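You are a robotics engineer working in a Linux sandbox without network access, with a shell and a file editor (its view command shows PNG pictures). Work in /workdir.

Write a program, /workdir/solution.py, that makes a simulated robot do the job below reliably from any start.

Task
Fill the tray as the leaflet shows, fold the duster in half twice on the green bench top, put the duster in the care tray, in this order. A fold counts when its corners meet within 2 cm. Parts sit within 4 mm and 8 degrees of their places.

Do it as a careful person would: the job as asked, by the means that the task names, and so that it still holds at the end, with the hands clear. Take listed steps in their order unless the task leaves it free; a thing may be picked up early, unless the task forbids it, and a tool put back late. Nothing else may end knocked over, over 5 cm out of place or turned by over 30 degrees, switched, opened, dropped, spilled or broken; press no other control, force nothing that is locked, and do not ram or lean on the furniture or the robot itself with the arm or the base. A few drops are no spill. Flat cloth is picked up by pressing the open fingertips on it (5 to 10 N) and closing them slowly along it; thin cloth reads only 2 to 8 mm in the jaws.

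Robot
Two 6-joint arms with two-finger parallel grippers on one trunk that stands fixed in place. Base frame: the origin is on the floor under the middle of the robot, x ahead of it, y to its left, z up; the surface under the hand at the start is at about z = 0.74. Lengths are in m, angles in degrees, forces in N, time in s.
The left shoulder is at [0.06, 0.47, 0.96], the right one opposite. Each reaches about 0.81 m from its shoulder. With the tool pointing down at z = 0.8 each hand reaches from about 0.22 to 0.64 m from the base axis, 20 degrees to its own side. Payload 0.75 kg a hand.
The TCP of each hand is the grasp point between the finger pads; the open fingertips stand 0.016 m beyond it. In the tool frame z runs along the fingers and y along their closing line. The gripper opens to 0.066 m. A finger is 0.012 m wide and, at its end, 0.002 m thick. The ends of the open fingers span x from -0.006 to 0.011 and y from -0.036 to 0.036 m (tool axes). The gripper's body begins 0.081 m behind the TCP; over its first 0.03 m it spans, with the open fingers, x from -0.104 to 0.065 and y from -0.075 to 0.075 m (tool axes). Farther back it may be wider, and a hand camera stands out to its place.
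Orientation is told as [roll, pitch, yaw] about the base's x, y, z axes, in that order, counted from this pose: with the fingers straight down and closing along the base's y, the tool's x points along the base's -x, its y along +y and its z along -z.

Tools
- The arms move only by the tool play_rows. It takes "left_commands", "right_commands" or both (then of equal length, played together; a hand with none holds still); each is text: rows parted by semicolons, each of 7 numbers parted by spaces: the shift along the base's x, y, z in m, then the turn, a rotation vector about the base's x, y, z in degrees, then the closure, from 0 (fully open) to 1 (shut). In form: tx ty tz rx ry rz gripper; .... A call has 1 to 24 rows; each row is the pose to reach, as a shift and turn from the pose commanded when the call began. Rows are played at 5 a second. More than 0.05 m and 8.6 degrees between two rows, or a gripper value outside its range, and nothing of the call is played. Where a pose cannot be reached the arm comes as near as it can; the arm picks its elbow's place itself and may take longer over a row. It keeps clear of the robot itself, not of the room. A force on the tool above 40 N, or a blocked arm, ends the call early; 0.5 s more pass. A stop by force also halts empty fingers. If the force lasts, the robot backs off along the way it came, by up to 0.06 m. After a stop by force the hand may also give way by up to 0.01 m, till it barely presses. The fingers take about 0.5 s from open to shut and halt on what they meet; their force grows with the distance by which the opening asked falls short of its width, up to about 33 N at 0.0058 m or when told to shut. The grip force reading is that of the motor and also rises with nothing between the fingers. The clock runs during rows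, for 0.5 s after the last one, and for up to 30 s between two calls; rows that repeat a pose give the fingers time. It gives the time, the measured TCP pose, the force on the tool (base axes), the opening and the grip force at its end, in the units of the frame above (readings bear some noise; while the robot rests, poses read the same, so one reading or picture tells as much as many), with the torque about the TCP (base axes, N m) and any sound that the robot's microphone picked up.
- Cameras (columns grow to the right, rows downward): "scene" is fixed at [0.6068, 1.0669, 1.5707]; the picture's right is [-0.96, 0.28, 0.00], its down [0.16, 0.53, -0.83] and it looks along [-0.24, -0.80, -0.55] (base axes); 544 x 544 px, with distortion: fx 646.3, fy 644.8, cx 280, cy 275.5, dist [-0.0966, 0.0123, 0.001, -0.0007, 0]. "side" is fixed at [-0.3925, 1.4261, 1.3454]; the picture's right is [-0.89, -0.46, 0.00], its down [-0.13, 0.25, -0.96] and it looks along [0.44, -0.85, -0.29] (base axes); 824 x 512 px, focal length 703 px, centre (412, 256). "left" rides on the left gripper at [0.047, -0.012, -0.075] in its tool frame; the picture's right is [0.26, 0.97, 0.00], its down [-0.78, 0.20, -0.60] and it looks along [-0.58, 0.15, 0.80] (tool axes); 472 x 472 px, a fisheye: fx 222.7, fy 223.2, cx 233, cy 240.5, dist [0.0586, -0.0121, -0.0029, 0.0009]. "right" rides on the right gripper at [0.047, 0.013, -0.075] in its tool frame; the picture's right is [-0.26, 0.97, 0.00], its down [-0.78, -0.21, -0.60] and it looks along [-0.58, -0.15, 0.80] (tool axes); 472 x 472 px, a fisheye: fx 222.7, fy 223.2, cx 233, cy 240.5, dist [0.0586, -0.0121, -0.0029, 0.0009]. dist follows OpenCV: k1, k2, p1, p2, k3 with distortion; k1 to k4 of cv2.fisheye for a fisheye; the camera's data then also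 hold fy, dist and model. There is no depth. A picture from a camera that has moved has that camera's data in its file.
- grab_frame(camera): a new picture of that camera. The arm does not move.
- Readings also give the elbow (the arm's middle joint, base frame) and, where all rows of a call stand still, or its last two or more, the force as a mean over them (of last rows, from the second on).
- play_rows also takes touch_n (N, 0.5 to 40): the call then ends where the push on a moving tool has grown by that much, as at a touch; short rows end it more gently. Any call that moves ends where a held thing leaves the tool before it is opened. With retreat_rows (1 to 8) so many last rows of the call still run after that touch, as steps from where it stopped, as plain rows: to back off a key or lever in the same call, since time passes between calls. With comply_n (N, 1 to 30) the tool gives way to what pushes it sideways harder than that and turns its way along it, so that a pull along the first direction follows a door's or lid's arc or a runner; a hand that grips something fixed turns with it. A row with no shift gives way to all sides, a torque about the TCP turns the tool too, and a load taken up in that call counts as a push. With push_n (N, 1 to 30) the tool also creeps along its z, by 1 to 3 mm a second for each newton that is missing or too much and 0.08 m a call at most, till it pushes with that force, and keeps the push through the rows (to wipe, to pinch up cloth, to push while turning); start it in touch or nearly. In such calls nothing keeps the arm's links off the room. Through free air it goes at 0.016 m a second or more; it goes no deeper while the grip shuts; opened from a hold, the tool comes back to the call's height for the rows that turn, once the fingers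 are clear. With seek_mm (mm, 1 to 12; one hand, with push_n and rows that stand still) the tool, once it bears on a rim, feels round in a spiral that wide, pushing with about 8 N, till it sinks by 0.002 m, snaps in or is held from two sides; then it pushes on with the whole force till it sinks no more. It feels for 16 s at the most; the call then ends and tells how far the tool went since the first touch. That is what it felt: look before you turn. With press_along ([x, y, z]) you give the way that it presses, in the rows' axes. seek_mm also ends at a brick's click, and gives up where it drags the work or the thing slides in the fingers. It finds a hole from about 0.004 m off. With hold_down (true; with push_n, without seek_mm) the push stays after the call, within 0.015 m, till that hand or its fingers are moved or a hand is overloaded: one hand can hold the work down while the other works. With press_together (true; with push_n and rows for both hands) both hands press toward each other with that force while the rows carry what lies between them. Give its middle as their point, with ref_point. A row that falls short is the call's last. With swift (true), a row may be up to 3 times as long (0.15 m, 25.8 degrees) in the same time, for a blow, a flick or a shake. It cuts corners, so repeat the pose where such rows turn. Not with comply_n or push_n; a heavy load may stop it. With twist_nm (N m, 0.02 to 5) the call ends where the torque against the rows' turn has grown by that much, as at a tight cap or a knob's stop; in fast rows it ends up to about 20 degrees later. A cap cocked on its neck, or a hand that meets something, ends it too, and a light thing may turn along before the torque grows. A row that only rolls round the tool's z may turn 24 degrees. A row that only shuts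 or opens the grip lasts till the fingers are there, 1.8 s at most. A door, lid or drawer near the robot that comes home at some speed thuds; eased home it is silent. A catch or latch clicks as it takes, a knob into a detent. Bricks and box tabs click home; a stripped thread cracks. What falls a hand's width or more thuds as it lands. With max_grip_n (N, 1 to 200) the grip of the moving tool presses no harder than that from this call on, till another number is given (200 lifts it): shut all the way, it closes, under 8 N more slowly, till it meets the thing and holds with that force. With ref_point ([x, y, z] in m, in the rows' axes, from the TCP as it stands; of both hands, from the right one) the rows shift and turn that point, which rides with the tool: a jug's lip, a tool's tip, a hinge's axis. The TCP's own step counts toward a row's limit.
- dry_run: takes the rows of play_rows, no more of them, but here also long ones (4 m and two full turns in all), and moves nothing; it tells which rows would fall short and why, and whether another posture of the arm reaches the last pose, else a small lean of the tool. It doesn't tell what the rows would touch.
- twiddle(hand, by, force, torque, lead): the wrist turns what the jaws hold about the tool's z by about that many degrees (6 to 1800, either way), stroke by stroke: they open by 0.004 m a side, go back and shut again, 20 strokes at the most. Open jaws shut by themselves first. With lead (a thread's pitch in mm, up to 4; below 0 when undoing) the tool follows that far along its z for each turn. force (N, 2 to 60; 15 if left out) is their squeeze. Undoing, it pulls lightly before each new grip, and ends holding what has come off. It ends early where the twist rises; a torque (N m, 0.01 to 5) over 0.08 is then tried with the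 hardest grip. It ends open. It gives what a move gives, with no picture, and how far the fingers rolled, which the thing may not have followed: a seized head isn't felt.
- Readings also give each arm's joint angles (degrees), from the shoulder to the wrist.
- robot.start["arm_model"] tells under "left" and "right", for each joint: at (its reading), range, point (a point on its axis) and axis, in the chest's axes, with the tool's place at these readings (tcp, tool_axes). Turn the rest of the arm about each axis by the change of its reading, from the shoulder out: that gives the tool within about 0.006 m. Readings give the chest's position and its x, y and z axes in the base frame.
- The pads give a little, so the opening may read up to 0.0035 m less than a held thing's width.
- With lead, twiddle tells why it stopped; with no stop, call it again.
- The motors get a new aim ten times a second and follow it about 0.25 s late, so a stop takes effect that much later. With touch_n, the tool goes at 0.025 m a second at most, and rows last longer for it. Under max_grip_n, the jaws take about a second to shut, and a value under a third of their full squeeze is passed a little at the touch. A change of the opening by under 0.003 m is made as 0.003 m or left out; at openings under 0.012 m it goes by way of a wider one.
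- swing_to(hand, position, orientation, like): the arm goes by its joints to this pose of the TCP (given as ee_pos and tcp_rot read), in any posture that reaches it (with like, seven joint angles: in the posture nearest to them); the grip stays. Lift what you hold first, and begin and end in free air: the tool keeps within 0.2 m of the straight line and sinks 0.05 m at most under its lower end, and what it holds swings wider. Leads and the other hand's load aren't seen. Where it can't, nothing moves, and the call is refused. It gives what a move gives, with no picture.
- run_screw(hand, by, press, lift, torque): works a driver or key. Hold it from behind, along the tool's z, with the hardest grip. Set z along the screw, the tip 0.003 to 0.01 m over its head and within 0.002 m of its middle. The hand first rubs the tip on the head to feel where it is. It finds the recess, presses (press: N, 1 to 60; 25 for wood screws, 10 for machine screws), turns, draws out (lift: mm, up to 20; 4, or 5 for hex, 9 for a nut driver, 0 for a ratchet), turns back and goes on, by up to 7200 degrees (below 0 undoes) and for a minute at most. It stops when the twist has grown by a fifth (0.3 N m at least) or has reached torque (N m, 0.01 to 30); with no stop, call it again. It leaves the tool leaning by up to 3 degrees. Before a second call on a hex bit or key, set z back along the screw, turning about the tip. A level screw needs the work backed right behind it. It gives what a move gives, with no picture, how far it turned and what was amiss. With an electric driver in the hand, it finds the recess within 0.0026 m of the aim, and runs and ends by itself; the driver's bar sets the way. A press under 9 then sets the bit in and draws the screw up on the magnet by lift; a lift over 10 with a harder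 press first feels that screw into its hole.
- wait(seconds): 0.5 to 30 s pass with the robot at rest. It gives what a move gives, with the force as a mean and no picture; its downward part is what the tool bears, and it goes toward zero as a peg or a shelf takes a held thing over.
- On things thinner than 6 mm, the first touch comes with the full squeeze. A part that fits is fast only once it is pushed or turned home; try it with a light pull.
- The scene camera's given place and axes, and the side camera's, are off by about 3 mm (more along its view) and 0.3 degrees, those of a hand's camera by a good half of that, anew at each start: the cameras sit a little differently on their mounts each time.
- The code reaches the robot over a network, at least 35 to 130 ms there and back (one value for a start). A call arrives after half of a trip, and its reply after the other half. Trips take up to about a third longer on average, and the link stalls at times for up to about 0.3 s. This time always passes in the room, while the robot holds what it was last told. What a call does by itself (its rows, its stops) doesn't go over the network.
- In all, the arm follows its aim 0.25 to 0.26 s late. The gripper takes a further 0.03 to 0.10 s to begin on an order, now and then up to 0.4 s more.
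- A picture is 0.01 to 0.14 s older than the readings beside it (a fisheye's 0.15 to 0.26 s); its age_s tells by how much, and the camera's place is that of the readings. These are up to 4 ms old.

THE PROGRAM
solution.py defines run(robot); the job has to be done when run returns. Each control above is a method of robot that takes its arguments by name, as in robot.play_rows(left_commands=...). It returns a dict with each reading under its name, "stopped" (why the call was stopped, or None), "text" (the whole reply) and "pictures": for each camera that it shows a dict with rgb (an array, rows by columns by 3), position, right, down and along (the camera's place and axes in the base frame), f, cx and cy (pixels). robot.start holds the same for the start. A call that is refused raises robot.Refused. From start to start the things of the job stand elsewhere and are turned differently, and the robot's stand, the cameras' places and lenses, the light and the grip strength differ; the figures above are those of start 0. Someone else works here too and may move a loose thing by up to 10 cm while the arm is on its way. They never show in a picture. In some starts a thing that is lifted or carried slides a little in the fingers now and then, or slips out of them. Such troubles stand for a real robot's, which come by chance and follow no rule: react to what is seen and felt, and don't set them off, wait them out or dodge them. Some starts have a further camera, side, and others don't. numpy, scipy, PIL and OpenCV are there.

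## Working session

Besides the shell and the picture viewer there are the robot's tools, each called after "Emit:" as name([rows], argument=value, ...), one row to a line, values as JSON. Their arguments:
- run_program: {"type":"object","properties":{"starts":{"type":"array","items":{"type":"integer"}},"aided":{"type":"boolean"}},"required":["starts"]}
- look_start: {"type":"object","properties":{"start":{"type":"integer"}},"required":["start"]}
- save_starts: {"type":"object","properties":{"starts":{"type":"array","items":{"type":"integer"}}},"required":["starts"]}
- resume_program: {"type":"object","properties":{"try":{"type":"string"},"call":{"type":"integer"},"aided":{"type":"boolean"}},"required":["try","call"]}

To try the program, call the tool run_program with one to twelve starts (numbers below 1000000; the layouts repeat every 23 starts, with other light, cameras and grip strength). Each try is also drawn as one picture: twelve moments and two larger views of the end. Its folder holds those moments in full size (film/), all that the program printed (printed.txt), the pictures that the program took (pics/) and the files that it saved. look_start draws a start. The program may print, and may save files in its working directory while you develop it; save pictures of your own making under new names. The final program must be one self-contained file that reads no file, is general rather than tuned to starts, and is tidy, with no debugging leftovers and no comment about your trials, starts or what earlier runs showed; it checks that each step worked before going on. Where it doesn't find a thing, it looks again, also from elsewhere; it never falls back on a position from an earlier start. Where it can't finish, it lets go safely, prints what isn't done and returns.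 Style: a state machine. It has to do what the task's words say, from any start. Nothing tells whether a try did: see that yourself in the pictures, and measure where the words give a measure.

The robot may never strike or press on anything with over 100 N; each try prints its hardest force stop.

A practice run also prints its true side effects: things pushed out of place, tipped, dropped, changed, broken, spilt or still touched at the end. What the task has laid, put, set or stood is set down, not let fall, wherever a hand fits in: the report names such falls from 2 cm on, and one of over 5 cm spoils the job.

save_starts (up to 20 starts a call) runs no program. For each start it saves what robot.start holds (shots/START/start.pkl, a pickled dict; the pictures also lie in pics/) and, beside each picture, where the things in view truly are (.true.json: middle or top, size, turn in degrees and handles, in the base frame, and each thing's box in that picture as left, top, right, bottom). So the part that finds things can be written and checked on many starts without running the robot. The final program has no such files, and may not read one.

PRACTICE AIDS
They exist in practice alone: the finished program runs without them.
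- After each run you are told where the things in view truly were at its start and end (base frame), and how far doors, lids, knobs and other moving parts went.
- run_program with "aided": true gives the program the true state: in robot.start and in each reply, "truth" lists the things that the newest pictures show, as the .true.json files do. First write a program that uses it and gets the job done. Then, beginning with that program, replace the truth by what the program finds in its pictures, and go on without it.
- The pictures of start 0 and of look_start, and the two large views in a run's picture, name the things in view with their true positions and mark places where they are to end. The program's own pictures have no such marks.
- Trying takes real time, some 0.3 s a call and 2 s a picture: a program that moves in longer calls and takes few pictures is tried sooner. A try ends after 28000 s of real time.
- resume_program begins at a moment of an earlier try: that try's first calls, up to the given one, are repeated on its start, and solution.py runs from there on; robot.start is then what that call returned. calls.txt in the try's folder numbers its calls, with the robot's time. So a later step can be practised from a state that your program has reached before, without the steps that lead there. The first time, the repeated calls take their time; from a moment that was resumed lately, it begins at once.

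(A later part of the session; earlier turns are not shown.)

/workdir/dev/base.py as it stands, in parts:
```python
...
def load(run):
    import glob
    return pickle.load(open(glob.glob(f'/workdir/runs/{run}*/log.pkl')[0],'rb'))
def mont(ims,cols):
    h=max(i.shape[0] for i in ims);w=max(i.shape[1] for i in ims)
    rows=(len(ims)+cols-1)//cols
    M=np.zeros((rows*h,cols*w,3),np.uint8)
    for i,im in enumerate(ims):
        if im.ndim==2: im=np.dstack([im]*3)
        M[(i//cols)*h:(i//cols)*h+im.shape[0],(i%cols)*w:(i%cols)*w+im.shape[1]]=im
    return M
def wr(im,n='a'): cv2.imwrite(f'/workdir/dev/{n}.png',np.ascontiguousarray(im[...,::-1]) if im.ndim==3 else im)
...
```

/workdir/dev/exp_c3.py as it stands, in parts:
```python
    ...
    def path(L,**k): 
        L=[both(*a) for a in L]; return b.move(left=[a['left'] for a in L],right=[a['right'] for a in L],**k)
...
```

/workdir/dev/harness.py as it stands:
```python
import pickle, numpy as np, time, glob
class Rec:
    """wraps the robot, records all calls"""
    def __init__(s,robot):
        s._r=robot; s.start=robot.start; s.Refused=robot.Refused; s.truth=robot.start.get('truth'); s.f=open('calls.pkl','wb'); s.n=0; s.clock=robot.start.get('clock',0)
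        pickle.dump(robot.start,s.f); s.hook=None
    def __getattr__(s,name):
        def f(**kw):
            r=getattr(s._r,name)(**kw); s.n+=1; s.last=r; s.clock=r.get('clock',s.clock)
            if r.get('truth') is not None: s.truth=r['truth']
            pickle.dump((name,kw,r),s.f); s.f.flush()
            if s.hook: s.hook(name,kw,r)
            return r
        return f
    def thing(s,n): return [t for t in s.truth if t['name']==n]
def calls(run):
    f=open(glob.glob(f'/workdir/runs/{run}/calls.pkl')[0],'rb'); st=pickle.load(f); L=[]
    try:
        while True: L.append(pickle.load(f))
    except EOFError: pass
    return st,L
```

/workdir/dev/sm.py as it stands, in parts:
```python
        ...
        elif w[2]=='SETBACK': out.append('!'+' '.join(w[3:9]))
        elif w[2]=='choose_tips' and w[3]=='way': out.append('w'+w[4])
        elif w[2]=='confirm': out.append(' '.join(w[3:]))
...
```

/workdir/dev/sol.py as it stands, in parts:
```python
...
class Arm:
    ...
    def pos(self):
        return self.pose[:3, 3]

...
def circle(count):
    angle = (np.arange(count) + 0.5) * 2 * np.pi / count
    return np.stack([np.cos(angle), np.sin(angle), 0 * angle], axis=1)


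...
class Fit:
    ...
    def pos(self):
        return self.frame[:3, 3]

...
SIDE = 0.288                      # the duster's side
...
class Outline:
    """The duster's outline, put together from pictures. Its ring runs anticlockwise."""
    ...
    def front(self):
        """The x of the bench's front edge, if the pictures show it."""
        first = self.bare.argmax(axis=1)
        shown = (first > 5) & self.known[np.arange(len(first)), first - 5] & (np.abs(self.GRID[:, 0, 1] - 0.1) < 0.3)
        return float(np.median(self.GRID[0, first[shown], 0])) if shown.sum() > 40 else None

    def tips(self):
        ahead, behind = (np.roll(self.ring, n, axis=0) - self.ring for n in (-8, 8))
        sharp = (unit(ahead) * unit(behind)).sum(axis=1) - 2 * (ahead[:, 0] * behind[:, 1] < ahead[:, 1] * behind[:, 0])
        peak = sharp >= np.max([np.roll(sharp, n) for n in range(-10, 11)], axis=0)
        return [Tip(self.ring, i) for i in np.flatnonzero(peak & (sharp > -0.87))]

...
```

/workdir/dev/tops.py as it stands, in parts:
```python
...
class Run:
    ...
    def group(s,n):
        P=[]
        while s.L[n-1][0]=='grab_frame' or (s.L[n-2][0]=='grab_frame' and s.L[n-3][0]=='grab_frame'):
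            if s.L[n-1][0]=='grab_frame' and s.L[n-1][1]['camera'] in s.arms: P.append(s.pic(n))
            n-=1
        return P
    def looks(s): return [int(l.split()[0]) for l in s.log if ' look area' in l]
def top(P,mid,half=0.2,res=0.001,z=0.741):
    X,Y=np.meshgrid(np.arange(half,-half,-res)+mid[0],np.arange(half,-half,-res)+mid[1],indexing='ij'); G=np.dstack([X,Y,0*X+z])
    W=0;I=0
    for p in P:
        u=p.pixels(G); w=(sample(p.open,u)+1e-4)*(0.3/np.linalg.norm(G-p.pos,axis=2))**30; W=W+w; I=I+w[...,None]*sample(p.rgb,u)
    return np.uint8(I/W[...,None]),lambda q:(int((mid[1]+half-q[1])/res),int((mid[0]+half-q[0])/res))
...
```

```bash
cd /workdir/dev; cat > t23.py <<'E'
"""t23.py cols run:all.. -> top maps with the following pinch spots"""
from tops import *
cols=int(sys.argv[1]); ims=[]
for a in sys.argv[2:]:
    run,idx=a.split(':'); R=Run(run.replace('s','_start')); looks=R.looks()
    for n in (looks[:int(idx[3:] or 99)] if idx.startswith('all') else eval('['+idx+']')):
        P=R.group(n); o=Outline(P)
        if not o.found: continue
        im,px=top(P,o.middle,0.22,0.44*cols/1600)
        for t in o.tips():
            if t.odds>0.05: cv2.putText(im,'%d'%(t.odds*100),px(t.pos),0,0.4,(255,255,255),1)
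        c=[p.corners for p in P if p.corners is not None]
        for i,q in enumerate(c[0] if c else []): cv2.circle(im,px(q),3,[(0,0,255),(255,0,0)][i%2],-1)
        tag=''
        for l in R.log:
            w=l.split()
            if int(w[0])==n and w[2]=='choose_tips':
                tag=w[3]+(w[4] if w[3]=='way' else '')
                for m in re.findall(r'\[([^\]]*)\]',l): cv2.drawMarker(im,px(np.array(m.split(),float)/1e3),(0,0,0),cv2.MARKER_CROSS,8,2)
            elif int(w[0])==n and w[2] in('SLIDE','FOLD','STOW','IRON'): tag=w[2]
        cv2.putText(im,f'{R.name[9:]}:{n} {tag}',(3,14),0,0.5,(255,0,255),2); ims.append(im)
wr(mont(ims,cols))
E
python3 t23.py 6 049s0:all 049s1:all 049s3:all
```

```text
(no output)
```

View /workdir/dev/a.png

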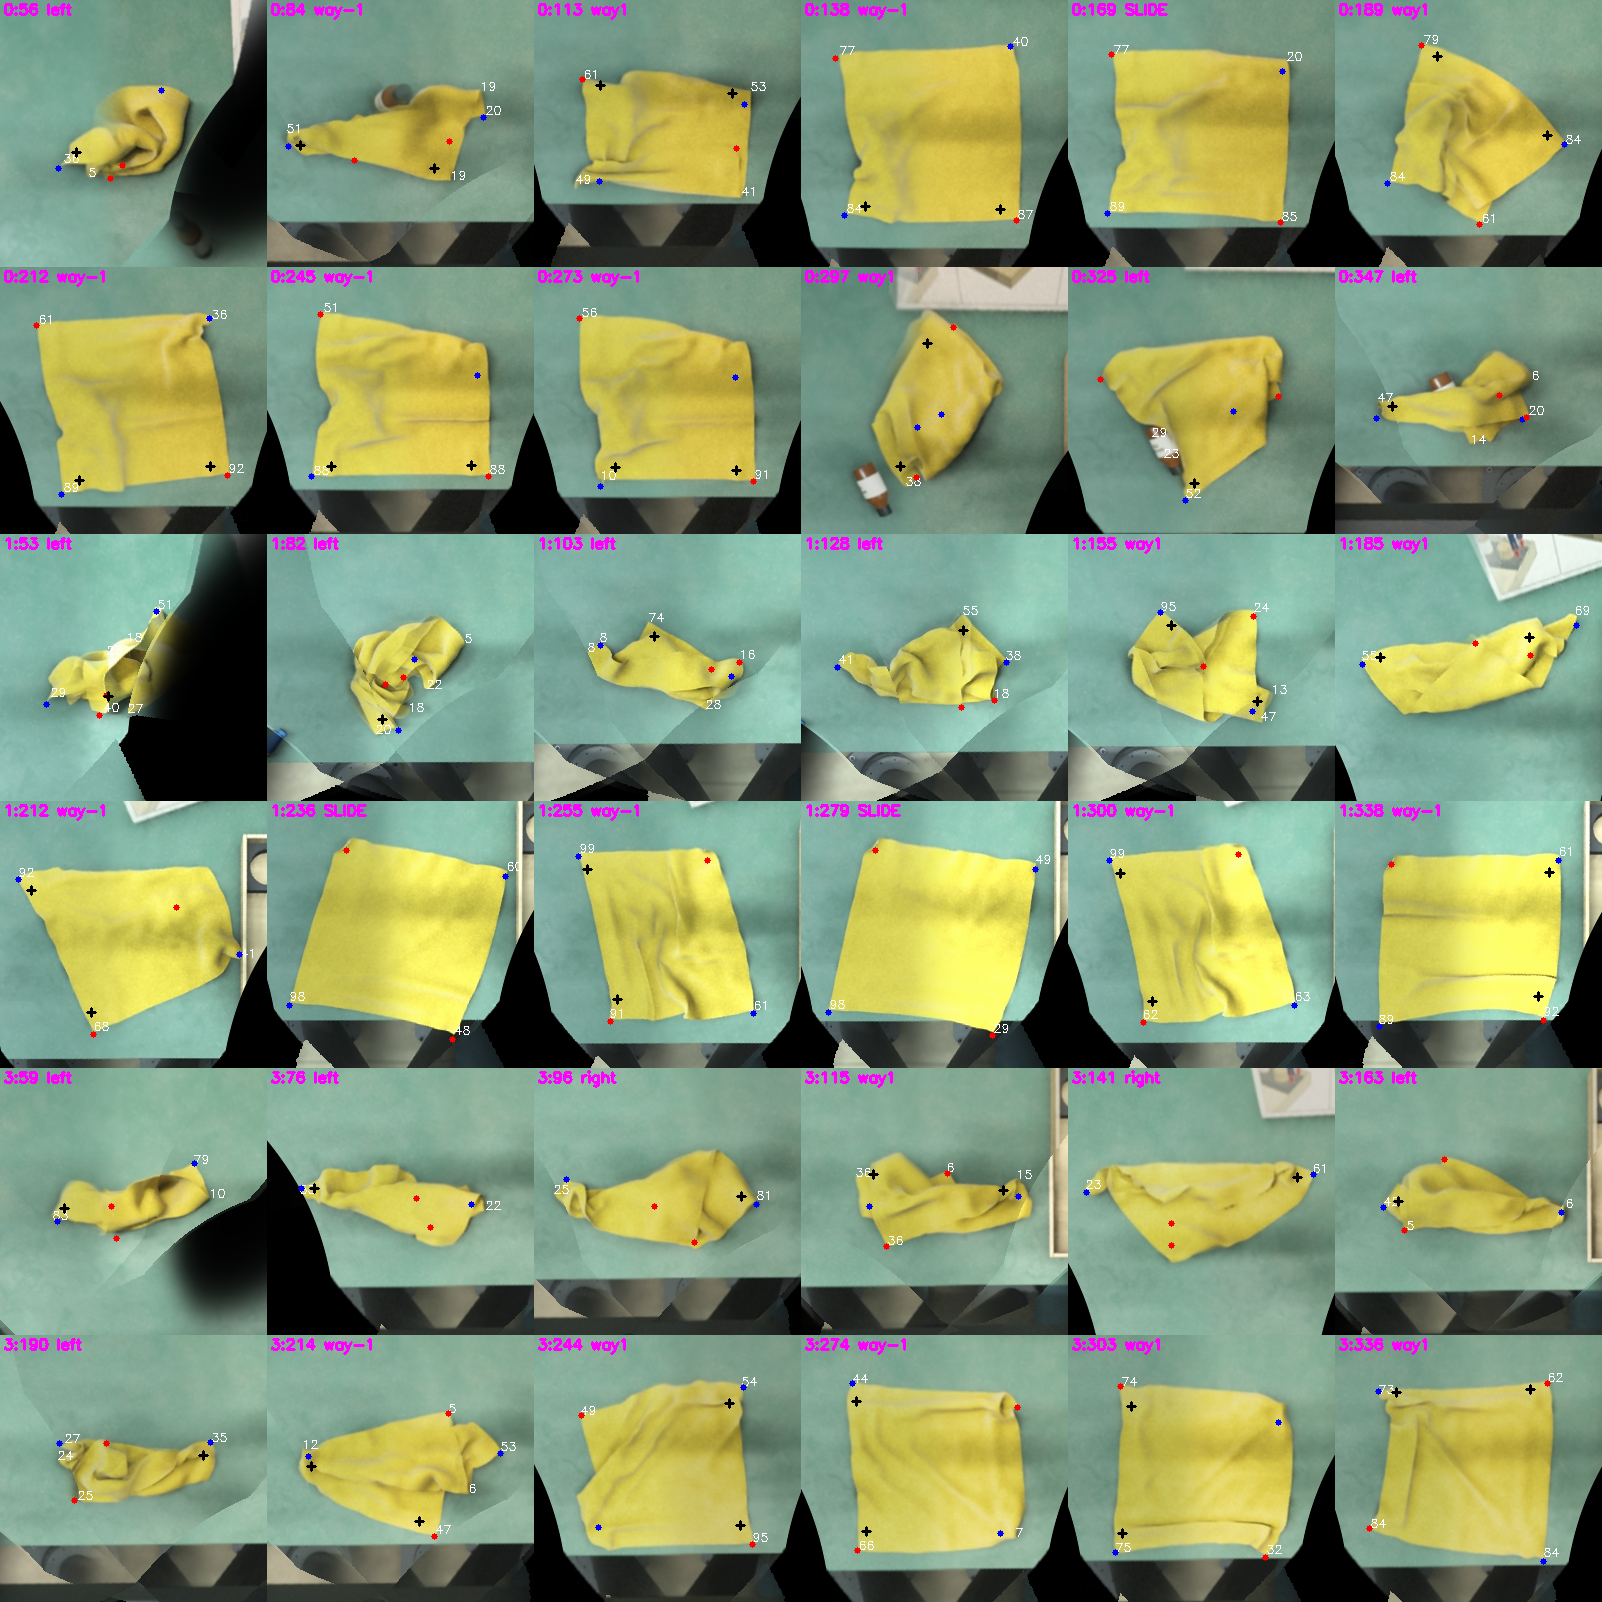

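```bash
cd /workdir/dev; python3 t23.py 4 049s3:244,274,303,336 049s2:134,156,172,194 049s6:112,138,166 049s7:179,206,234 049s10:108,298; grep -v "come_down\|as much as was asked" ../runs/049_start3/log.txt | awk '$1>=244 && $1<=303' | cut -c1-200
```

```text
244 446   TRUE look ('(505 -113 743) (246 -128 741) (275 126 742) (460 154 741)', 0.77, 0.758)
244 446    look area 0.80 stray 15 fit 63 cuts [ 2.1818 20.5232  2.7022 13.6167] front 228 quad [ 248. -125.  533. -104.  467.  149.  242.  149.] GAPS 
244 446    choose_tips way 1 [479.0211 -89.92  ]-71/40 [ 278.397  -109.1351]-261/0
244 446 HANG
263 482   TRUE pinched ('(490 -120 746) (269 -124 744) (268 120 741) (466 149 741)', 0.76, 0.77)
263 482    pinch left 2.1 [ 474.6466 -100.9209  743.9053] right 2.1 [ 278.464  -117.2746  756.3467]
266 488   TRUE hanging ('(218 114 1060) (186 -99 1062) (189 -79 848) (161 160 855)', 0.13, 1.093)
266 488    stretch span 194 pull 13.5 [ 206.0478   99.0702 1080.2126] [ 197.6287  -94.2328 1073.5304]
271 500 SPREAD
274 504   TRUE look ('(537 144 746) (497 -128 741) (289 -100 741) (262 136 741)', 0.84, 0.762)
274 504    look area 0.87 stray 17 fit 39 cuts [24.4819  8.9475 10.0281  6.5119] front 228 quad [ 271. -145.  519. -128.  537.  158.  255.  132.] GAPS 
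274 504    choose_tips way -1 [507.3356 136.9845]-104/0 [292.3039 120.7574]88/18
274 504 HANG
289 531   TRUE pinched ('(524 147 753) (522 -117 741) (287 -96 741) (285 130 741)', 0.8, 0.759)
289 531    pinch left 1.8 [500.3245 140.3244 743.6063] right 1.8 [300.2366 116.4288 743.3808]
292 537   TRUE hanging ('(547 114 1056) (566 118 842) (531 -106 838) (554 -76 1053)', 0.12, 1.084)
292 537    stretch span 181 pull 13.1 [ 566.8825   92.4666 1065.8882] [ 553.9849  -88.0744 1069.0032]
300 552 SPREAD
303 556   TRUE look ('(242 127 745) (515 118 743) (457 -142 741) (234 -120 741)', 0.83, 0.759)
303 556    look area 0.87 stray 19 fit 50 cuts [16.0349 19.401   6.6318  2.6549] front 228 quad [ 261. -158.  498. -168.  524.  115.  248.  131.] GAPS 
303 556    choose_tips way 1 [273.8762 114.5403]-85/0 [483.0538 100.1044]60/42
303 556 HANG
```

View /workdir/dev/a.png

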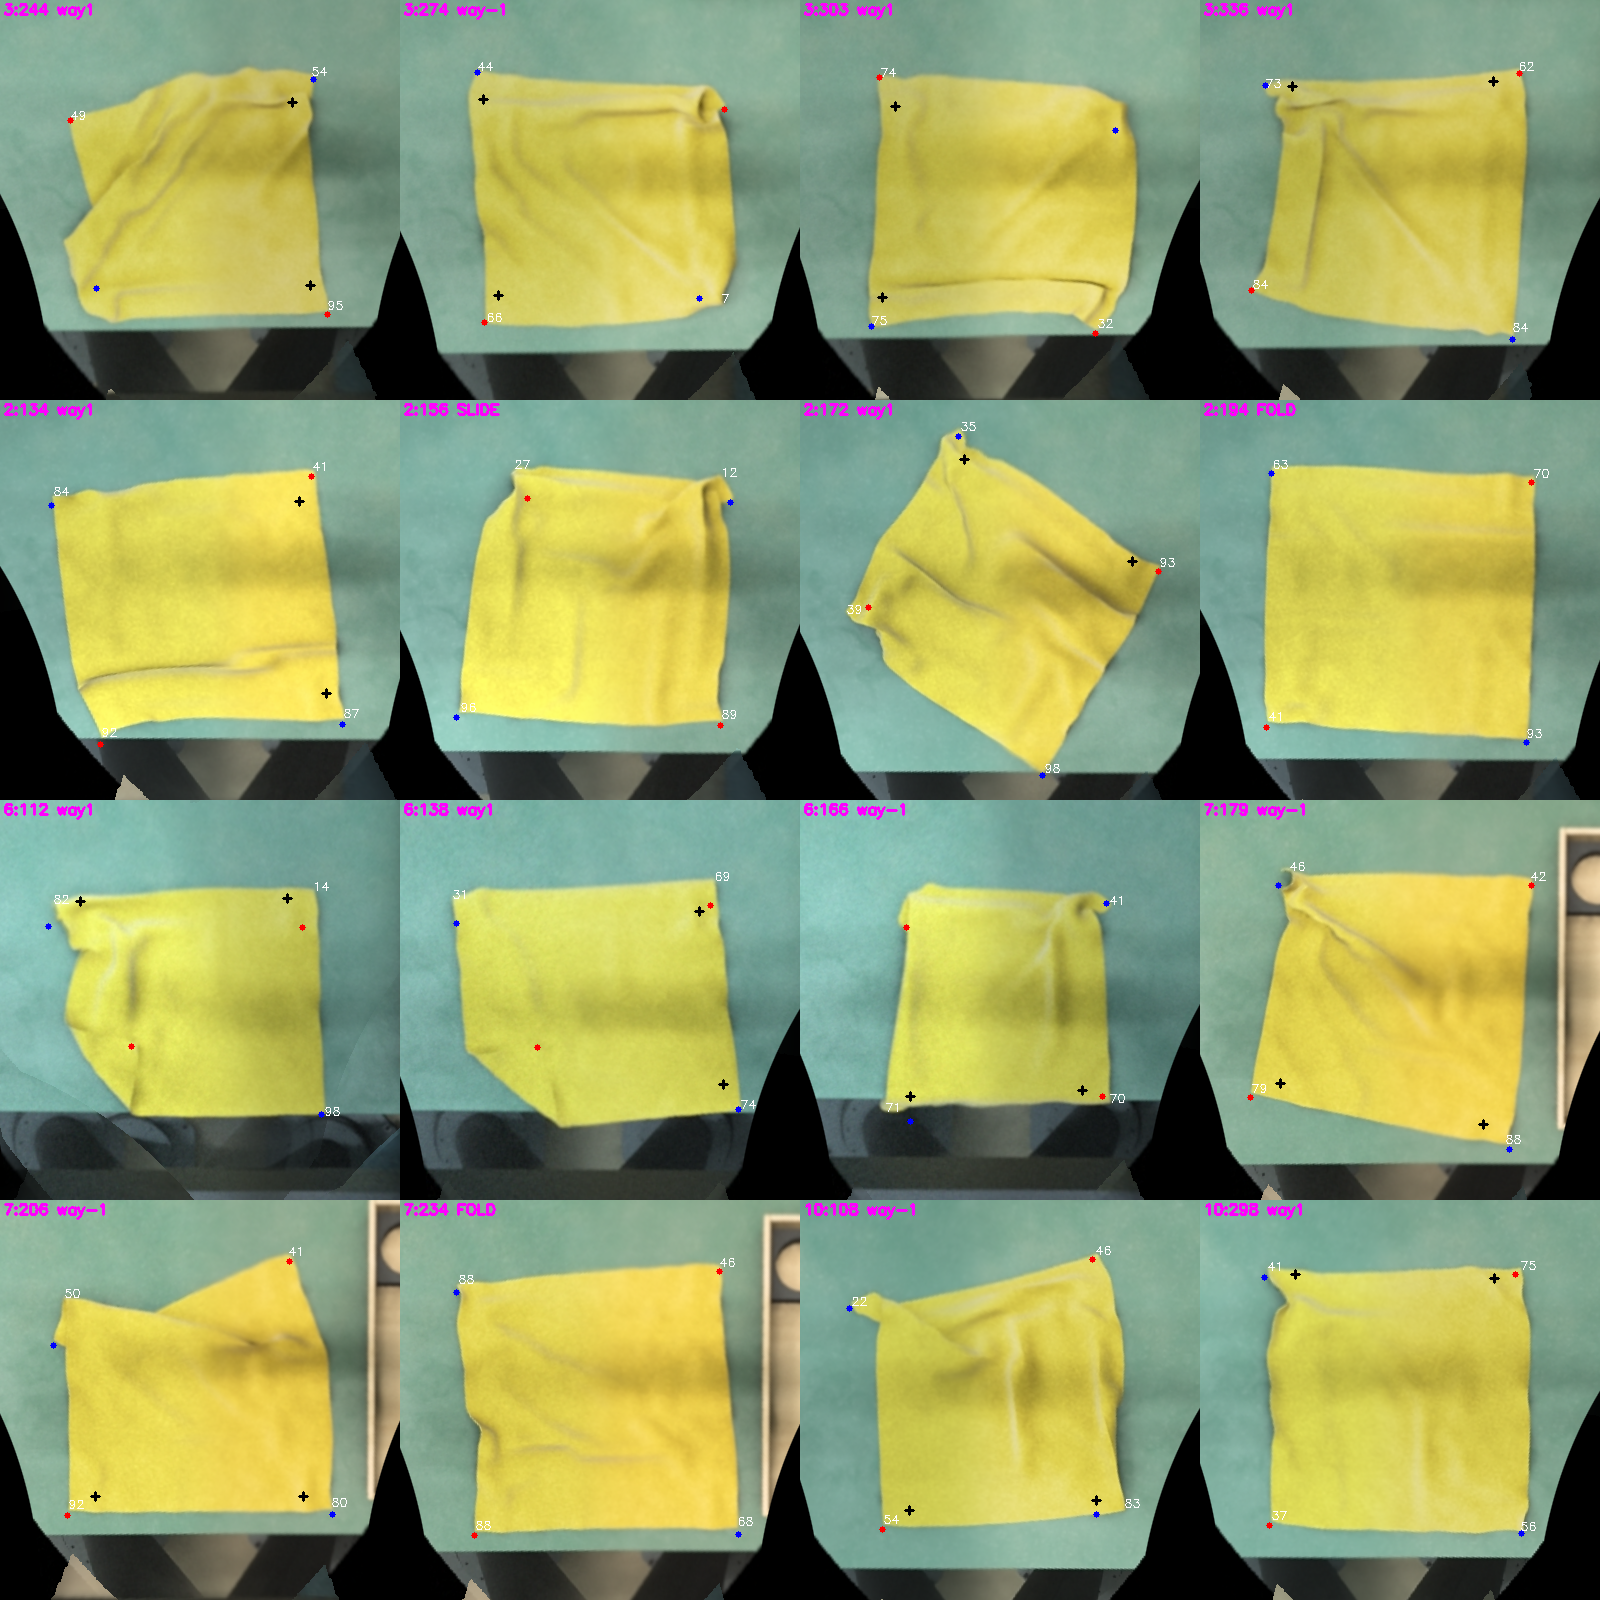

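```bash
cd /workdir/dev; for s in 2 7 8 4 9; do echo start $s; awk '/ FOLD$/{f=1} f' ../runs/049_start$s/log.txt | grep -v "come_down\|as much as was asked\|SPREAD\|REVIEW" | cut -c1-175 | sed 's/\(\.[0-9]\)[0-9]*/\1/g' | head -$([ $s = 2 -o $s = 7 ] && echo 23 || echo 9); done; grep "look area" ../runs/049_start6/log.txt | head -3
```

```text
start 2
194 360 FOLD
197 362    aim [417.7 146.0 740.    ] -91.6 [ 403.0 -122.4  740.    ] 88.7
205 375    touch [417.1 145.3 743.8] [ 403.3 -121.7  743.3]
212 385   TRUE pinched ('(276 -127 747) (295 159 741) (520 153 741) (516 -135 742)', 0.8, 0.7)
214 385    pinch left 2.2 [413.9 146.9 754.2] right 12.2 [ 400.3 -125.2  752.0 ]
217 390   TRUE hanging ('(217 -143 787) (206 142 796) (215 144 791) (225 -143 790)', 0.0, 0.9)
217 390    stretch span 271 pull 5.2 [209.8 134.6 911.3] [ 212.1  -136.1  911.1]
223 401   TRUE look ('(295 -143 749) (300 144 742) (297 143 741) (298 -147 741)', 0.4, 0.7)
223 401    look area 0.5 stray 4 fit 12 cuts [4.2 5.4 3.8  5.7] front 236 quad [ 299. -148.  447. -149.  452.  151.  301.  147.] GAPS 21:3 30:9
223 401 SLIDE
238 429   TRUE look ('(256 61 749) (543 81 742) (542 85 741) (253 57 741)', 0.4, 0.7)
238 429    look area 0.5 stray 7 fit 11 cuts [2.7 4.5  9.6 5.4] front 236 quad [273. -79. 570. -65. 558.  88. 260.  61.] GAPS 21:4 30:9
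238 429 FOLD
241 431    aim [409.9  64.2 740.    ] -84.9 [420.8 -58.3 740.    ] -264.9
248 442    touch [410.3  63.2 745.6] [421.2 -56.4 744.3 ]
252 449   TRUE pinched ('(283 58 749) (514 79 742) (515 82 741) (278 52 741)', 0.4, 0.7)
254 449    pinch left 8.1 [408.0  66.0 754.0] right 2.7 [419.5 -60.0 752.0]
258 454   TRUE hanging ('(180 57 788) (203 56 797) (201 20 761) (180 18 760)', 0.0, 0.9)
258 454    stretch span 128 pull 9.2 [208.7  63.3 912.1] [210.1 -64.5  913.4]
264 466   TRUE look ('(291 58 748) (304 68 745) (265 11 741) (262 16 744)', 0.2, 0.7)
264 466    look area 0.2 stray 33 fit 49 cuts [ 2.0  4.4  5.7 46.7] front 236 quad [306. -93. 455. -73. 443.  75. 251.  59.] GAPS 10:17 20:54 21:69 30:51 31:67 32
267 467   TRUE look ('(291 58 748) (304 68 745) (265 11 741) (262 16 744)', 0.2, 0.7)
267 467    look area 0.2 stray 33 fit 139 cuts [ 2.7  4.7  6.4 47.2] front 236 quad [307. -92. 456. -74. 444.  75. 251.  58.] GAPS 10:17 20:54 21:69 30:51 31:67 3
start 7
234 440 FOLD
237 442    aim [392.6 153.8 740.    ] -85.6 [ 406.2 -111.2  740.    ] -265.7
244 453    touch [392.0 154.3 742.3] [ 406.2 -110.1  742.6]
248 459   TRUE pinched ('(289 -143 741) (513 -118 741) (495 175 744) (273 151 745)', 0.7, 0.7)
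250 459    pinch left 1.6 [390.0 156.7 754.7] right 2.2 [ 402.4 -113.2  751.6]
253 464   TRUE hanging ('(210 -128 792) (216 -122 790) (214 171 795) (203 161 796)', 0.1, 0.9)
253 464    stretch span 267 pull 3.6 [210.0  158.0 909.5] [ 209.0 -109.0  909.3]
259 476   TRUE look ('(300 -133 741) (299 -127 741) (298 167 748) (299 160 746)', 0.4, 0.7)
259 476    look area 0.4 stray 8 fit 15 cuts [5.9 1.3 5.1 8.5] front 234 quad [ 302. -133.  431. -125.  447.  168.  296.  170.] GAPS 10:6 32:7
259 476 SLIDE
280 512   TRUE look ('(243 65 741) (249 67 741) (540 105 748) (532 103 747)', 0.4, 0.7)
280 512    look area 0.4 stray 8 fit 17 cuts [ 0.9  3.1 10.0  8.7] front 234 quad [275. -56. 564. -33. 549. 117. 247.  71.] GAPS 10:6 32:8
280 512 FOLD
283 514    aim [398.1  85.8  740.    ] -81.9 [413.8 -24.8 740.    ] -261.9
291 527    touch [398.5    84.0 744.3] [414.8 -23.1 744.7]
294 534      stop stopped in row 8 (left hand): the held thing left the tool; the commanded pose is now the measured one
297 537   TRUE pinched ('(276 73 742) (280 70 741) (518 89 747) (492 93 746)', 0.3, 0.7)
299 537    pinch left 3.0 [400.1  78.7 754.0] right 2.2 [418.5 -19.7  750.5]
303 543   TRUE hanging ('(203 81 793) (204 82 790) (205 62 780) (211 74 804)', 0.0, 0.9)
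303 543    stretch span 106 pull 11.1 [206.6  76.5  912.2] [206.7 -29.2  914.1]
309 554   TRUE look ('(298 89 742) (297 90 741) (287 70 741) (312 82 741)', 0.2, 0.7)
309 554    look area 0.2 stray 14 fit 19 cuts [ 9.5 18.7  7.0 14.0] front 234 quad [310. -66. 449. -55. 453.  91. 290.  94.] GAPS 10:2 20:22 21:22 30:16 31:17 32:
309 554 STOW
start 8
164 292 FOLD
167 294    aim [346.1 142.0 740.    ] -75.6 [ 390.9 -114.7  740.    ] -256.2
176 310    touch [346.6 141.1 743.9] [ 391.1 -114.8  742.1]
182 320   TRUE pinched ('(455 184 741) (225 115 743) (283 -156 741) (506 -102 741)', 0.7, 0.7)
184 320    pinch left 2.0 [343.9 143.1 758.5] right 2.2 [ 387.8 -117.3  752.4]
189 327   TRUE hanging ('(210 145 795) (194 119 776) (199 -155 793) (202 -139 794)', 0.0, 0.9)
189 327    stretch span 270 pull 11.1 [198.1 134.6 908.9] [ 199.4 -135.5  912.2]
195 337   TRUE look ('(302 151 745) (281 125 743) (299 -153 741) (298 -139 741)', 0.5, 0.7)
195 337    look area 0.5 stray 14 fit 17 cuts [ 2.6  2.5  1.1 17.1] front 226 quad [ 292. -155.  441. -146.  427.  143.  284.  150.] GAPS 10:33 32:14
start 4
294 532 FOLD
297 534    aim [401.8 140.1 740.    ] -91.1 [ 405.5 -122.5   740.    ] 88.2
304 545    touch [402.3 139.9 744.4] [ 406.6 -121.1  743.5]
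311 560   TRUE pinched ('(517 -129 741) (506 154 745) (262 154 742) (292 -126 747)', 0.8, 0.7)
313 560    pinch left 2.1 [397.1 141.5  756.4] right 2.1 [ 402.5 -124.8  752.8]
317 566   TRUE hanging ('(201 -140 789) (205 141 792) (204 147 776) (191 -134 798)', 0.1, 0.9)
317 566    stretch span 268 pull 6.2 [207.7 133.7 911.5] [ 207.7 -134.1  912.0]
323 576   TRUE look ('(298 -138 746) (296 147 741) (280 149 742) (305 -131 748)', 0.5, 0.7)
323 576    look area 0.5 stray 4 fit 13 cuts [4.1 5.1 6.1 3.1 ] front 234 quad [ 302. -146.  452. -148.  435.  153.  285.  145.] GAPS 21:16 30:10
start 9
279 552 FOLD
282 554    aim [428.5 141.7 740.    ] -97.3 [ 404.3 -125.1  740.    ] 80.9
289 566    touch [428.7  141.6 744.0 ] [ 403.3 -124.8  743.1]
296 580   TRUE pinched ('(325 167 750) (284 -123 743) (511 -154 741) (532 135 742)', 0.7, 0.7)
298 580    pinch left 2.0 [422.5  145.1 753.3] right 2.6 [ 401.7 -128.4  753.2]
301 585   TRUE hanging ('(195 152 808) (197 -138 792) (192 -152 793) (195 133 786)', 0.1, 0.9)
301 585    stretch span 271 pull 3.9 [208.4 136.4 910.8] [ 208.6 -134.2  911.8]
307 597   TRUE look ('(313 152 752) (299 -140 745) (299 -154 746) (302 133 764)', 0.4, 0.7)
307 597    look area 0.5 stray 19 fit 22 cuts [ 6.0  0.6  5.1 28.0] front 234 quad [ 298. -157.  431. -146.  439.  149.  280.  153.] GAPS 21:14 30:25
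56 101    look area 0.22 stray 27 fit 195 cuts [44.8763  1.3187  0.0268 36.662 ] front 156 quad [587.  49. 654. 129. 581. 330. 497. 371.] GAPS 31:57
82 154    look area 0.39 stray 23 fit 221 cuts [ 9.1874  6.7934 35.2834  0.6003] front 156 quad [215. -82. 399. -31. 324. 247. 273. 203.] GAPS 21:63 32:51
112 207    look area 0.79 stray 23 fit 40 cuts [ 2.7346  7.8468  5.7577 29.0904] front 156 quad [ 222. -178.  479. -170.  466.  121.  222.   70.] GAPS 
```

```bash
cd /workdir/dev; for f in exp_f1 e1 e2 e3 e4 e5 e6 e7 e8 e9 e10 e11 e12 e13 e14 e15 e16 e17 e18 e19; do echo "$f $(wc -l < $f.py) $(date -r $f.py +%H:%M) $(head -1 $f.py | cut -c1-150)"; done; ls -l --time-style=+%H:%M ../runs | awk '{print $6,$7}' | awk '{split($2,a,"_"); if(a[1]!=p) printf "%s@%s ",$2,$1; p=a[1]}'
```

```text
exp_f1 46 02:42 from sol import *
e1 18 03:56 from rs import *
e2 35 04:06 from rs import *
e3 19 04:17 from rs import *
e4 20 04:31 from rs import *
e5 16 04:44 from rs import *
e6 47 04:59 from rs import *
e7 46 05:13 from e6 import *
e8 28 05:20 from e6 import *
e9 41 05:29 from e6 import *
e10 55 05:38 from rs import *
e11 34 05:50 from e10 import *
e12 28 06:13 from rs import *
e13 20 06:18 from e12 import *
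e14 29 06:22 from e12 import *
e15 25 06:29 from rs import *
e16 30 06:34 from rs import *
e17 16 06:39 from e16 import *
e18 28 06:47 from e17 import *
e19 25 06:59 from e18 import square,G
003_start0@01:36 004_start0@01:42 005_start0@01:47 006_start0@01:51 007_start0@01:57 008_start0@02:06 009_start0@02:22 010_start0@02:44 011_start0@03:01 012_start10@03:13 013_start1@03:26 014_start0@03:54 015_start5@04:04 016_start5@04:10 017_start2@04:27 018_start2@04:36 019_start2@04:40 020_start12@04:56 021_start12@05:05 022_start12@05:11 023_start12@05:18 024_start12@05:27 025_start12@05:32 026_start12@06:05 027_start12@05:55 028_start12@06:05 029_start12@06:05 030_start12@06:00 031_start12@06:01 032_start12@06:03 033_start12@06:09 034_start12@06:13 035_start12@06:17 036_start12@06:20 037_start12@06:25 038_start12@06:32 039_start12@06:37 040_start12@06:44 041_start12@06:52 042_start12@06:54 043_start12@06:57 044_start12@07:02 045_start12@07:04 046_start12@07:07 047_start12@07:25 048_start12@07:31 049_start0@07:53 
```

```bash
cd /workdir/dev; cat e7.py | cut -c1-200 | head -46; for r in 021 022 023 024 025; do echo == $r; grep -v "come_down\|as much as was asked\|even" ../runs/${r}_start12/log.txt | cut -c1-150 | sed 's/\(\.[0-9]\)[0-9]*/\1/g' | tail -9; done
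```

```text
from e6 import *
def fold1(x,y=0.0):
    b,f,L,R=x.b,x.f,x.L,x.R
    c=x.tr('start'); m=c.mean(0); x.idx=idx=np.argsort([heading(q-m) for q in c])   # near-right, far-right, far-left, near-left
    def ends(i,j):
        def g(): c=x.tr('c')[idx]; return c[i],c[j],c.mean(0)
        return g
    ridge(x,R,ends(0,1),inset=0.02); ridge(x,L,ends(3,2),inset=0.02)
    span=dist(x.tip(L),x.tip(R)); log('span',span*1e3)
    def both(C): return {a:[x.hand(a,at((X_,y+s*span/2),z),-90*s,l,-20*s) for X_,z,l in C] for a,s in ((L,1),(R,-1))}
    b.go({a:[shifted(a.pose,UP*0.14)] for a in b.arms},step=0.02)
    b.go(both([(0.52,0.17,20)]),step=0.02,rest=3); x.tr('hanging')
    log(L.force,R.force,dist(x.tip(L),x.tip(R))*1e3)
    b.shift({L:[[0,d,0] for d in np.arange(0.003,0.03,0.003)],R:[[0,-d,0] for d in np.arange(0.003,0.03,0.003)]},touch_n=4); span=dist(x.tip(L),x.tip(R)); x.tr('stretched'); log(L.force,R.force,span*1
    b.move(both([(0.51,0.13,25),(0.46,0.08,25),(0.39,0.035,25),(0.34,0.012,20),(0.32,0.004,20)]),step=0.02,rest=2); x.tr('laid'); log(x.tip(L)*1e3,x.tip(R)*1e3)
    b.grip({L:0.03,R:0.03},rest=2); b.shift({a:[UP*d for d in (0.01,0.025,0.04,0.07)] for a in b.arms}); c=x.tr('fold1'); log(gaps(c))
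def scoop(x,arm,edge,inward,t,w=0.04,gap=0.004,lean=0):
    """edge: point on the edge; inward: unit vector"""
    b=x.b; ax=np.cross(inward,UP)      # turning about ax lifts the inner finger
    yaw=wrap(heading(inward)-90,180); roll=lambda v: np.degrees(np.arcsin(min(0.3,t/(v+0.003))))
    p=at(edge+inward*(w/2-gap),t/2); h=pose(p,turn(ax*roll(w)))@tool([0,0,0],yaw,lean)@pose([-0.0035,0,-TIP])
    b.go({arm:[raised(arm.pose,0.08),(shifted(h,UP*0.04),w)]},rest=1)
    b.come_down(arm,shifted(h,UP*0.014),within=0.0015,tries=3)
    b.shift({arm:[-UP*d for d in np.arange(0.005,0.04,0.005)]},touch_n=4); out=[]; step=0
    for _ in range(8):
        b.shift({arm:[np.r_[0,0,0,ax*step]]*3},push_n=8,press_along=DOWN,ref_point=list(arm.pose[:3,2]*TIP))
        u=-(arm.torque@ax)/(max(arm.force[2],3)*(arm.width/2+0.003)); out.append('%.1f:%.2f'%(np.degrees(np.arcsin(arm.pose[2,1])),u))
        if arm.force[2]<5.5: step=0; continue
        if -0.2<u<0.7: break
        step=-np.sign(u)*0.6
    log('even',*out); b.picture(arm)
    W=np.r_[np.arange(w-0.004,0.002,-0.004),0,0]; r0=arm.reading
    rows=[(nudged(r0,np.r_[0,0,0,ax*(roll(v)-roll(w))]),v) for v in W]
    st=b.play({arm:rows},push_n=8,press_along=DOWN,ref_point=list(arm.pose[:3,2]*TIP))
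    if st: b.play({arm:[(arm.reading,0)]*3},push_n=8,press_along=DOWN)
    log('scoop %.1f'%(arm.width*1e3),x.tip(arm)*1e3); b.picture(arm)
def run(robot):
    x=X(robot,'014_start12'); b,f,L,R=x.b,x.f,x.L,x.R
    fold1(x,0.11); b.park(R); q=box(x); log(q*1e3); m=q.mean(0); x.peek(L,m,0.33)
    q=q[np.argsort(q[:,1])]; e=(q[0]+q[1])/2; far=(q[2]+q[3])/2; n=unit((far-e)*[1,1,0])
    scoop(x,L,e,n,0.005,lean=20); yaw=heading(n)-90
    def H(s,z,r): return pose(at(e+n*s,z),turn(-np.cross(n,UP)*r))@tool([0,0,0],yaw,20-r/2)@pose([-0.0035,0,-TIP])
    for s,z,r in ((0.07,0.06,0),(0.14,0.125,20),(0.2,0.085,35),(0.25,0.035,40),(0.275,0.012,40)):
        b.move({L:[H(s,z,r)]},step=0.02,rest=2); x.tr('carry'); b.picture(L)
    b.grip({L:0.02},rest=2); b.shift({L:[n*d+UP*d*0.7 for d in (0.01,0.025,0.04,0.06)]}); c=x.tr('fold2'); log(gaps(c))
    x.peek(L,at(e+n*0.21),0.25)
== 021
46 387   TRUE box ('(528 -44 741) (281 -157 741) (254 -158 741) (521 -49 743)', 0.5, 0.7)
59 415 pinch right 1.9 aim [384.8 -86.2 740.    ] touch [383.5 -85.6 745.4] end [386.8 -83.8 745.6]
60 415   TRUE box ('(525 -62 741) (303 -162 741) (276 -165 741) (520 -64 742)', 0.4, 0.7)
60 415 RIDGE 140 137
62 415   TRUE box ('(525 -62 741) (303 -162 741) (276 -165 741) (520 -64 742)', 0.4, 0.7)
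69 432 pinch left 1.6 aim [353.4  -0.9 740.    ] touch [353.2  -1.8 744.7] end [356.7  -5.1 744.4   ]
70 432   TRUE box ('(521 -49 741) (291 -152 741) (262 -149 741) (517 -51 742)', 0.4, 0.7)
70 432 RIDGE 133 131
74 437   TRUE hanging ('(547 -105 782) (532 -128 820) (478 4 741) (524 -11 741)', 0.1, 0.9)
== 022
13 329   TRUE c ('(593 122 741) (571 -152 741) (342 -179 741) (306 111 741)', 0.8, 0.7)
20 350 pinch left 0.0 aim [450.2   96.5 740.    ] touch [452.2 103.1 747.3] end [457.9 101.5 741.2]
21 350   TRUE c ('(600 115 741) (572 -152 741) (345 -181 741) (315 110 741)', 0.8, 0.7)
21 350 RIDGE 143 143
25 354   TRUE c ('(571 128 741) (577 -145 741) (348 -190 741) (289 93 741)', 0.8, 0.7)
33 376 pinch left 1.6 aim [432.4  90.6 740.    ] touch [434.7  94.1  749.9] end [440.0  92.0  741.4]
34 376   TRUE c ('(564 129 741) (584 -145 741) (351 -193 741) (309 97 741)', 0.8, 0.7)
34 376 RIDGE 131 129
38 381   TRUE hanging ('(541 256 786) (538 -7 811) (513 -33 801) (544 253 784)', 0.1, 0.9)
== 023
 [311. 249. 741.]]
82 447 scoop 0.0 [372.8 -36.5 742.7]
85 449   TRUE carry ('(441 262 741) (428 -4 767) (396 -17 787) (473 230 744)', 0.4, 0.7)
88 452   TRUE carry ('(441 262 741) (438 -15 741) (423 -57 741) (473 230 744)', 0.5, 0.7)
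91 454   TRUE carry ('(441 262 741) (438 -15 741) (423 -57 741) (473 230 744)', 0.5, 0.7)
94 456   TRUE carry ('(441 262 741) (438 -15 741) (423 -57 741) (473 230 744)', 0.5, 0.7)
97 457   TRUE carry ('(441 262 741) (438 -15 741) (423 -57 741) (473 230 744)', 0.5, 0.7)
101 460   TRUE fold2 ('(441 263 741) (438 -15 741) (423 -57 741) (473 230 744)', 0.5, 0.7)
101 460 21:45 30:46
== 024
69 451   TRUE pinched ('(473 151 741) (465 -101 741) (443 -116 741) (473 132 742)', 0.4, 0.7)
72 452   TRUE lifted ('(479 135 741) (458 -83 765) (446 -139 741) (474 123 745)', 0.4, 0.8)
73 452 width 1.6
78 464   TRUE before ('(479 128 741) (440 -107 742) (439 -164 741) (475 117 745)', 0.4, 0.7)
87 486 pinch left 2.4 aim [433.5    -2.9 740.    ] touch [435.0   -5.4 743.2 ] end [441.7 -15.0  742.6]
88 486   TRUE pinched ('(500 90 741) (455 -93 742) (462 -150 741) (493 83 744)', 0.4, 0.7)
91 487   TRUE lifted ('(494 96 741) (450 -67 742) (462 -123 741) (488 89 744)', 0.4, 0.8)
92 487 width 2.4
96 499   TRUE end ('(491 113 741) (443 -107 742) (440 -165 741) (486 105 744)', 0.4, 0.7)
== 025
49 373   TRUE back ('(295 200 741) (448 50 741) (328 153 743) (326 249 786)', 0.2, 0.8)
52 373   TRUE c ('(295 200 741) (448 50 741) (328 153 743) (326 249 786)', 0.2, 0.8)
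53 374 left hand out of reach, approached as far as the arm can: row 2 (row 2: the arm would meet the robot's body; short by 0.0 m and 2.0 degrees) 
54 374   TRUE back ('(291 198 741) (450 53 741) (326 153 743) (314 248 778)', 0.2, 0.7)
57 374   TRUE c ('(291 198 741) (450 53 741) (326 153 743) (314 248 778)', 0.2, 0.7)
58 375 left hand out of reach, approached as far as the arm can: row 1 (row 1: the arm would meet the robot's body; short by 0.0 m and 2.0 degrees) 
59 375   TRUE back ('(291 198 741) (450 53 741) (326 153 743) (314 248 778)', 0.2, 0.7)
64 378   TRUE fold ('(291 198 741) (450 53 741) (326 153 743) (324 266 741)', 0.2, 0.7)
64 378 20:57 30:76
```

```bash
cd /workdir/dev; cat > t24.py <<'E'
"""collects outlines with truth -> looks.pkl"""
from tops import *
import glob,os
out=pickle.load(open('looks.pkl','rb')) if os.path.exists('looks.pkl') else {}
for d in sorted(sum((glob.glob('/workdir/runs/%s_*'%r) for r in sys.argv[1:]),[])):
    R=Run(os.path.basename(d))
    for n in R.looks():
        P=R.group(n); o=Outline(P); c=[p.corners for p in P if p.corners is not None]
        if not o.found or not c or c[0][:,2].min()<0.7: continue
        im,px=top(P,o.middle,0.24,0.001)
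        out[R.name,n]=dict(ring=o.ring,middle=o.middle,area=o.area,true=c[0],im=cv2.imencode('.png',im)[1],front=o.front())
pickle.dump(out,open('looks.pkl','wb')); print(len(out))
E
python3 t24.py 049; cat > t25.py <<'E'
from data import *
D=pickle.load(open('looks.pkl','rb')); st=[]
for k,d in D.items():
    o=Outline.__new__(Outline); o.ring=d['ring']; T=o.tips(); c=d['true']
    lab=[int(np.argmin(np.linalg.norm(c[:,:2]-t.pos[:2],axis=1))) if np.linalg.norm(c[:,:2]-t.pos[:2],axis=1).min()<0.02 else -1 for t in T]
    have=set(lab)-{-1}; adj=any((i+1)%4 in have for i in have)
    st.append((d['area']/SIDE**2,len(T),len(have),adj))
    d['lab']=lab; d['T']=T
st=np.array(st,float)
for lo,hi in((0,.3),(.3,.4),(.4,.55),(.55,.8),(.8,1.2)):
    m=(st[:,0]>lo)&(st[:,0]<=hi); print(lo,hi,m.sum(),st[m,1:].mean(0))
o=np.array([(t.odds,l>=0) for d in D.values() if d['area']<0.7*SIDE**2 for t,l in zip(d['T'],d['lab'])])
for lo,hi in((-1,.02),(.02,.05),(.05,.15),(.15,.3),(.3,.5),(.5,1)):
    m=(o[:,0]>lo)&(o[:,0]<=hi); print(lo,hi,m.sum(),o[m,1].mean().round(2))
for r in sorted({k[0] for k in D}): print(r,[round(d['front']*1e3) for k,d in D.items() if k[0]==r and d['front']])
E
python3 t25.py
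```

```text
129
0 0.3 38 [6.1579 2.2105 0.5526]
0.3 0.4 22 [6.4091 2.     0.4545]
0.4 0.55 28 [5.1071 2.3214 0.6071]
0.55 0.8 11 [5.1818 2.5455 0.6364]
0.8 1.2 30 [4.4667 3.5667 0.9667]
-1 0.02 223 0.19
0.02 0.05 36 0.31
0.05 0.15 57 0.37
0.15 0.3 72 0.5
0.3 0.5 70 0.57
0.5 1 98 0.6
049_start0 [228, 230, 230, 230, 230, 230, 230, 230, 230, 230, 230, 230]
049_start1 [284, 284, 284, 284, 284, 284, 284, 284, 284, 284, 284, 284]
049_start10 [234, 234, 234, 234, 234, 232, 234, 234, 234, 234, 232]
049_start11 [230, 230, 228, 228, 228, 228, 230, 228, 228, 230, 230]
049_start2 [236, 234, 234, 234, 234, 234, 234, 234, 234, 234, 234, 234, 234]
049_start3 [228, 228, 230, 230, 228, 230, 230, 230, 228, 228, 228, 230]
049_start4 [234, 233, 234, 232, 234, 234, 233, 234, 234, 234, 234, 232]
049_start5 [230, 232, 232, 232, 232, 232, 232, 232, 232, 232, 232]
049_start6 [156, 230, 474, 478, 228]
049_start7 [234, 234, 234, 236, 234, 234, 234, 234, 234, 236, 234]
049_start8 [226, 226, 224, 226, 226, 224, 224, 224]
049_start9 [234, 232, 232, 232, 322, 232, 232, 232, 406, 232, 232]
```

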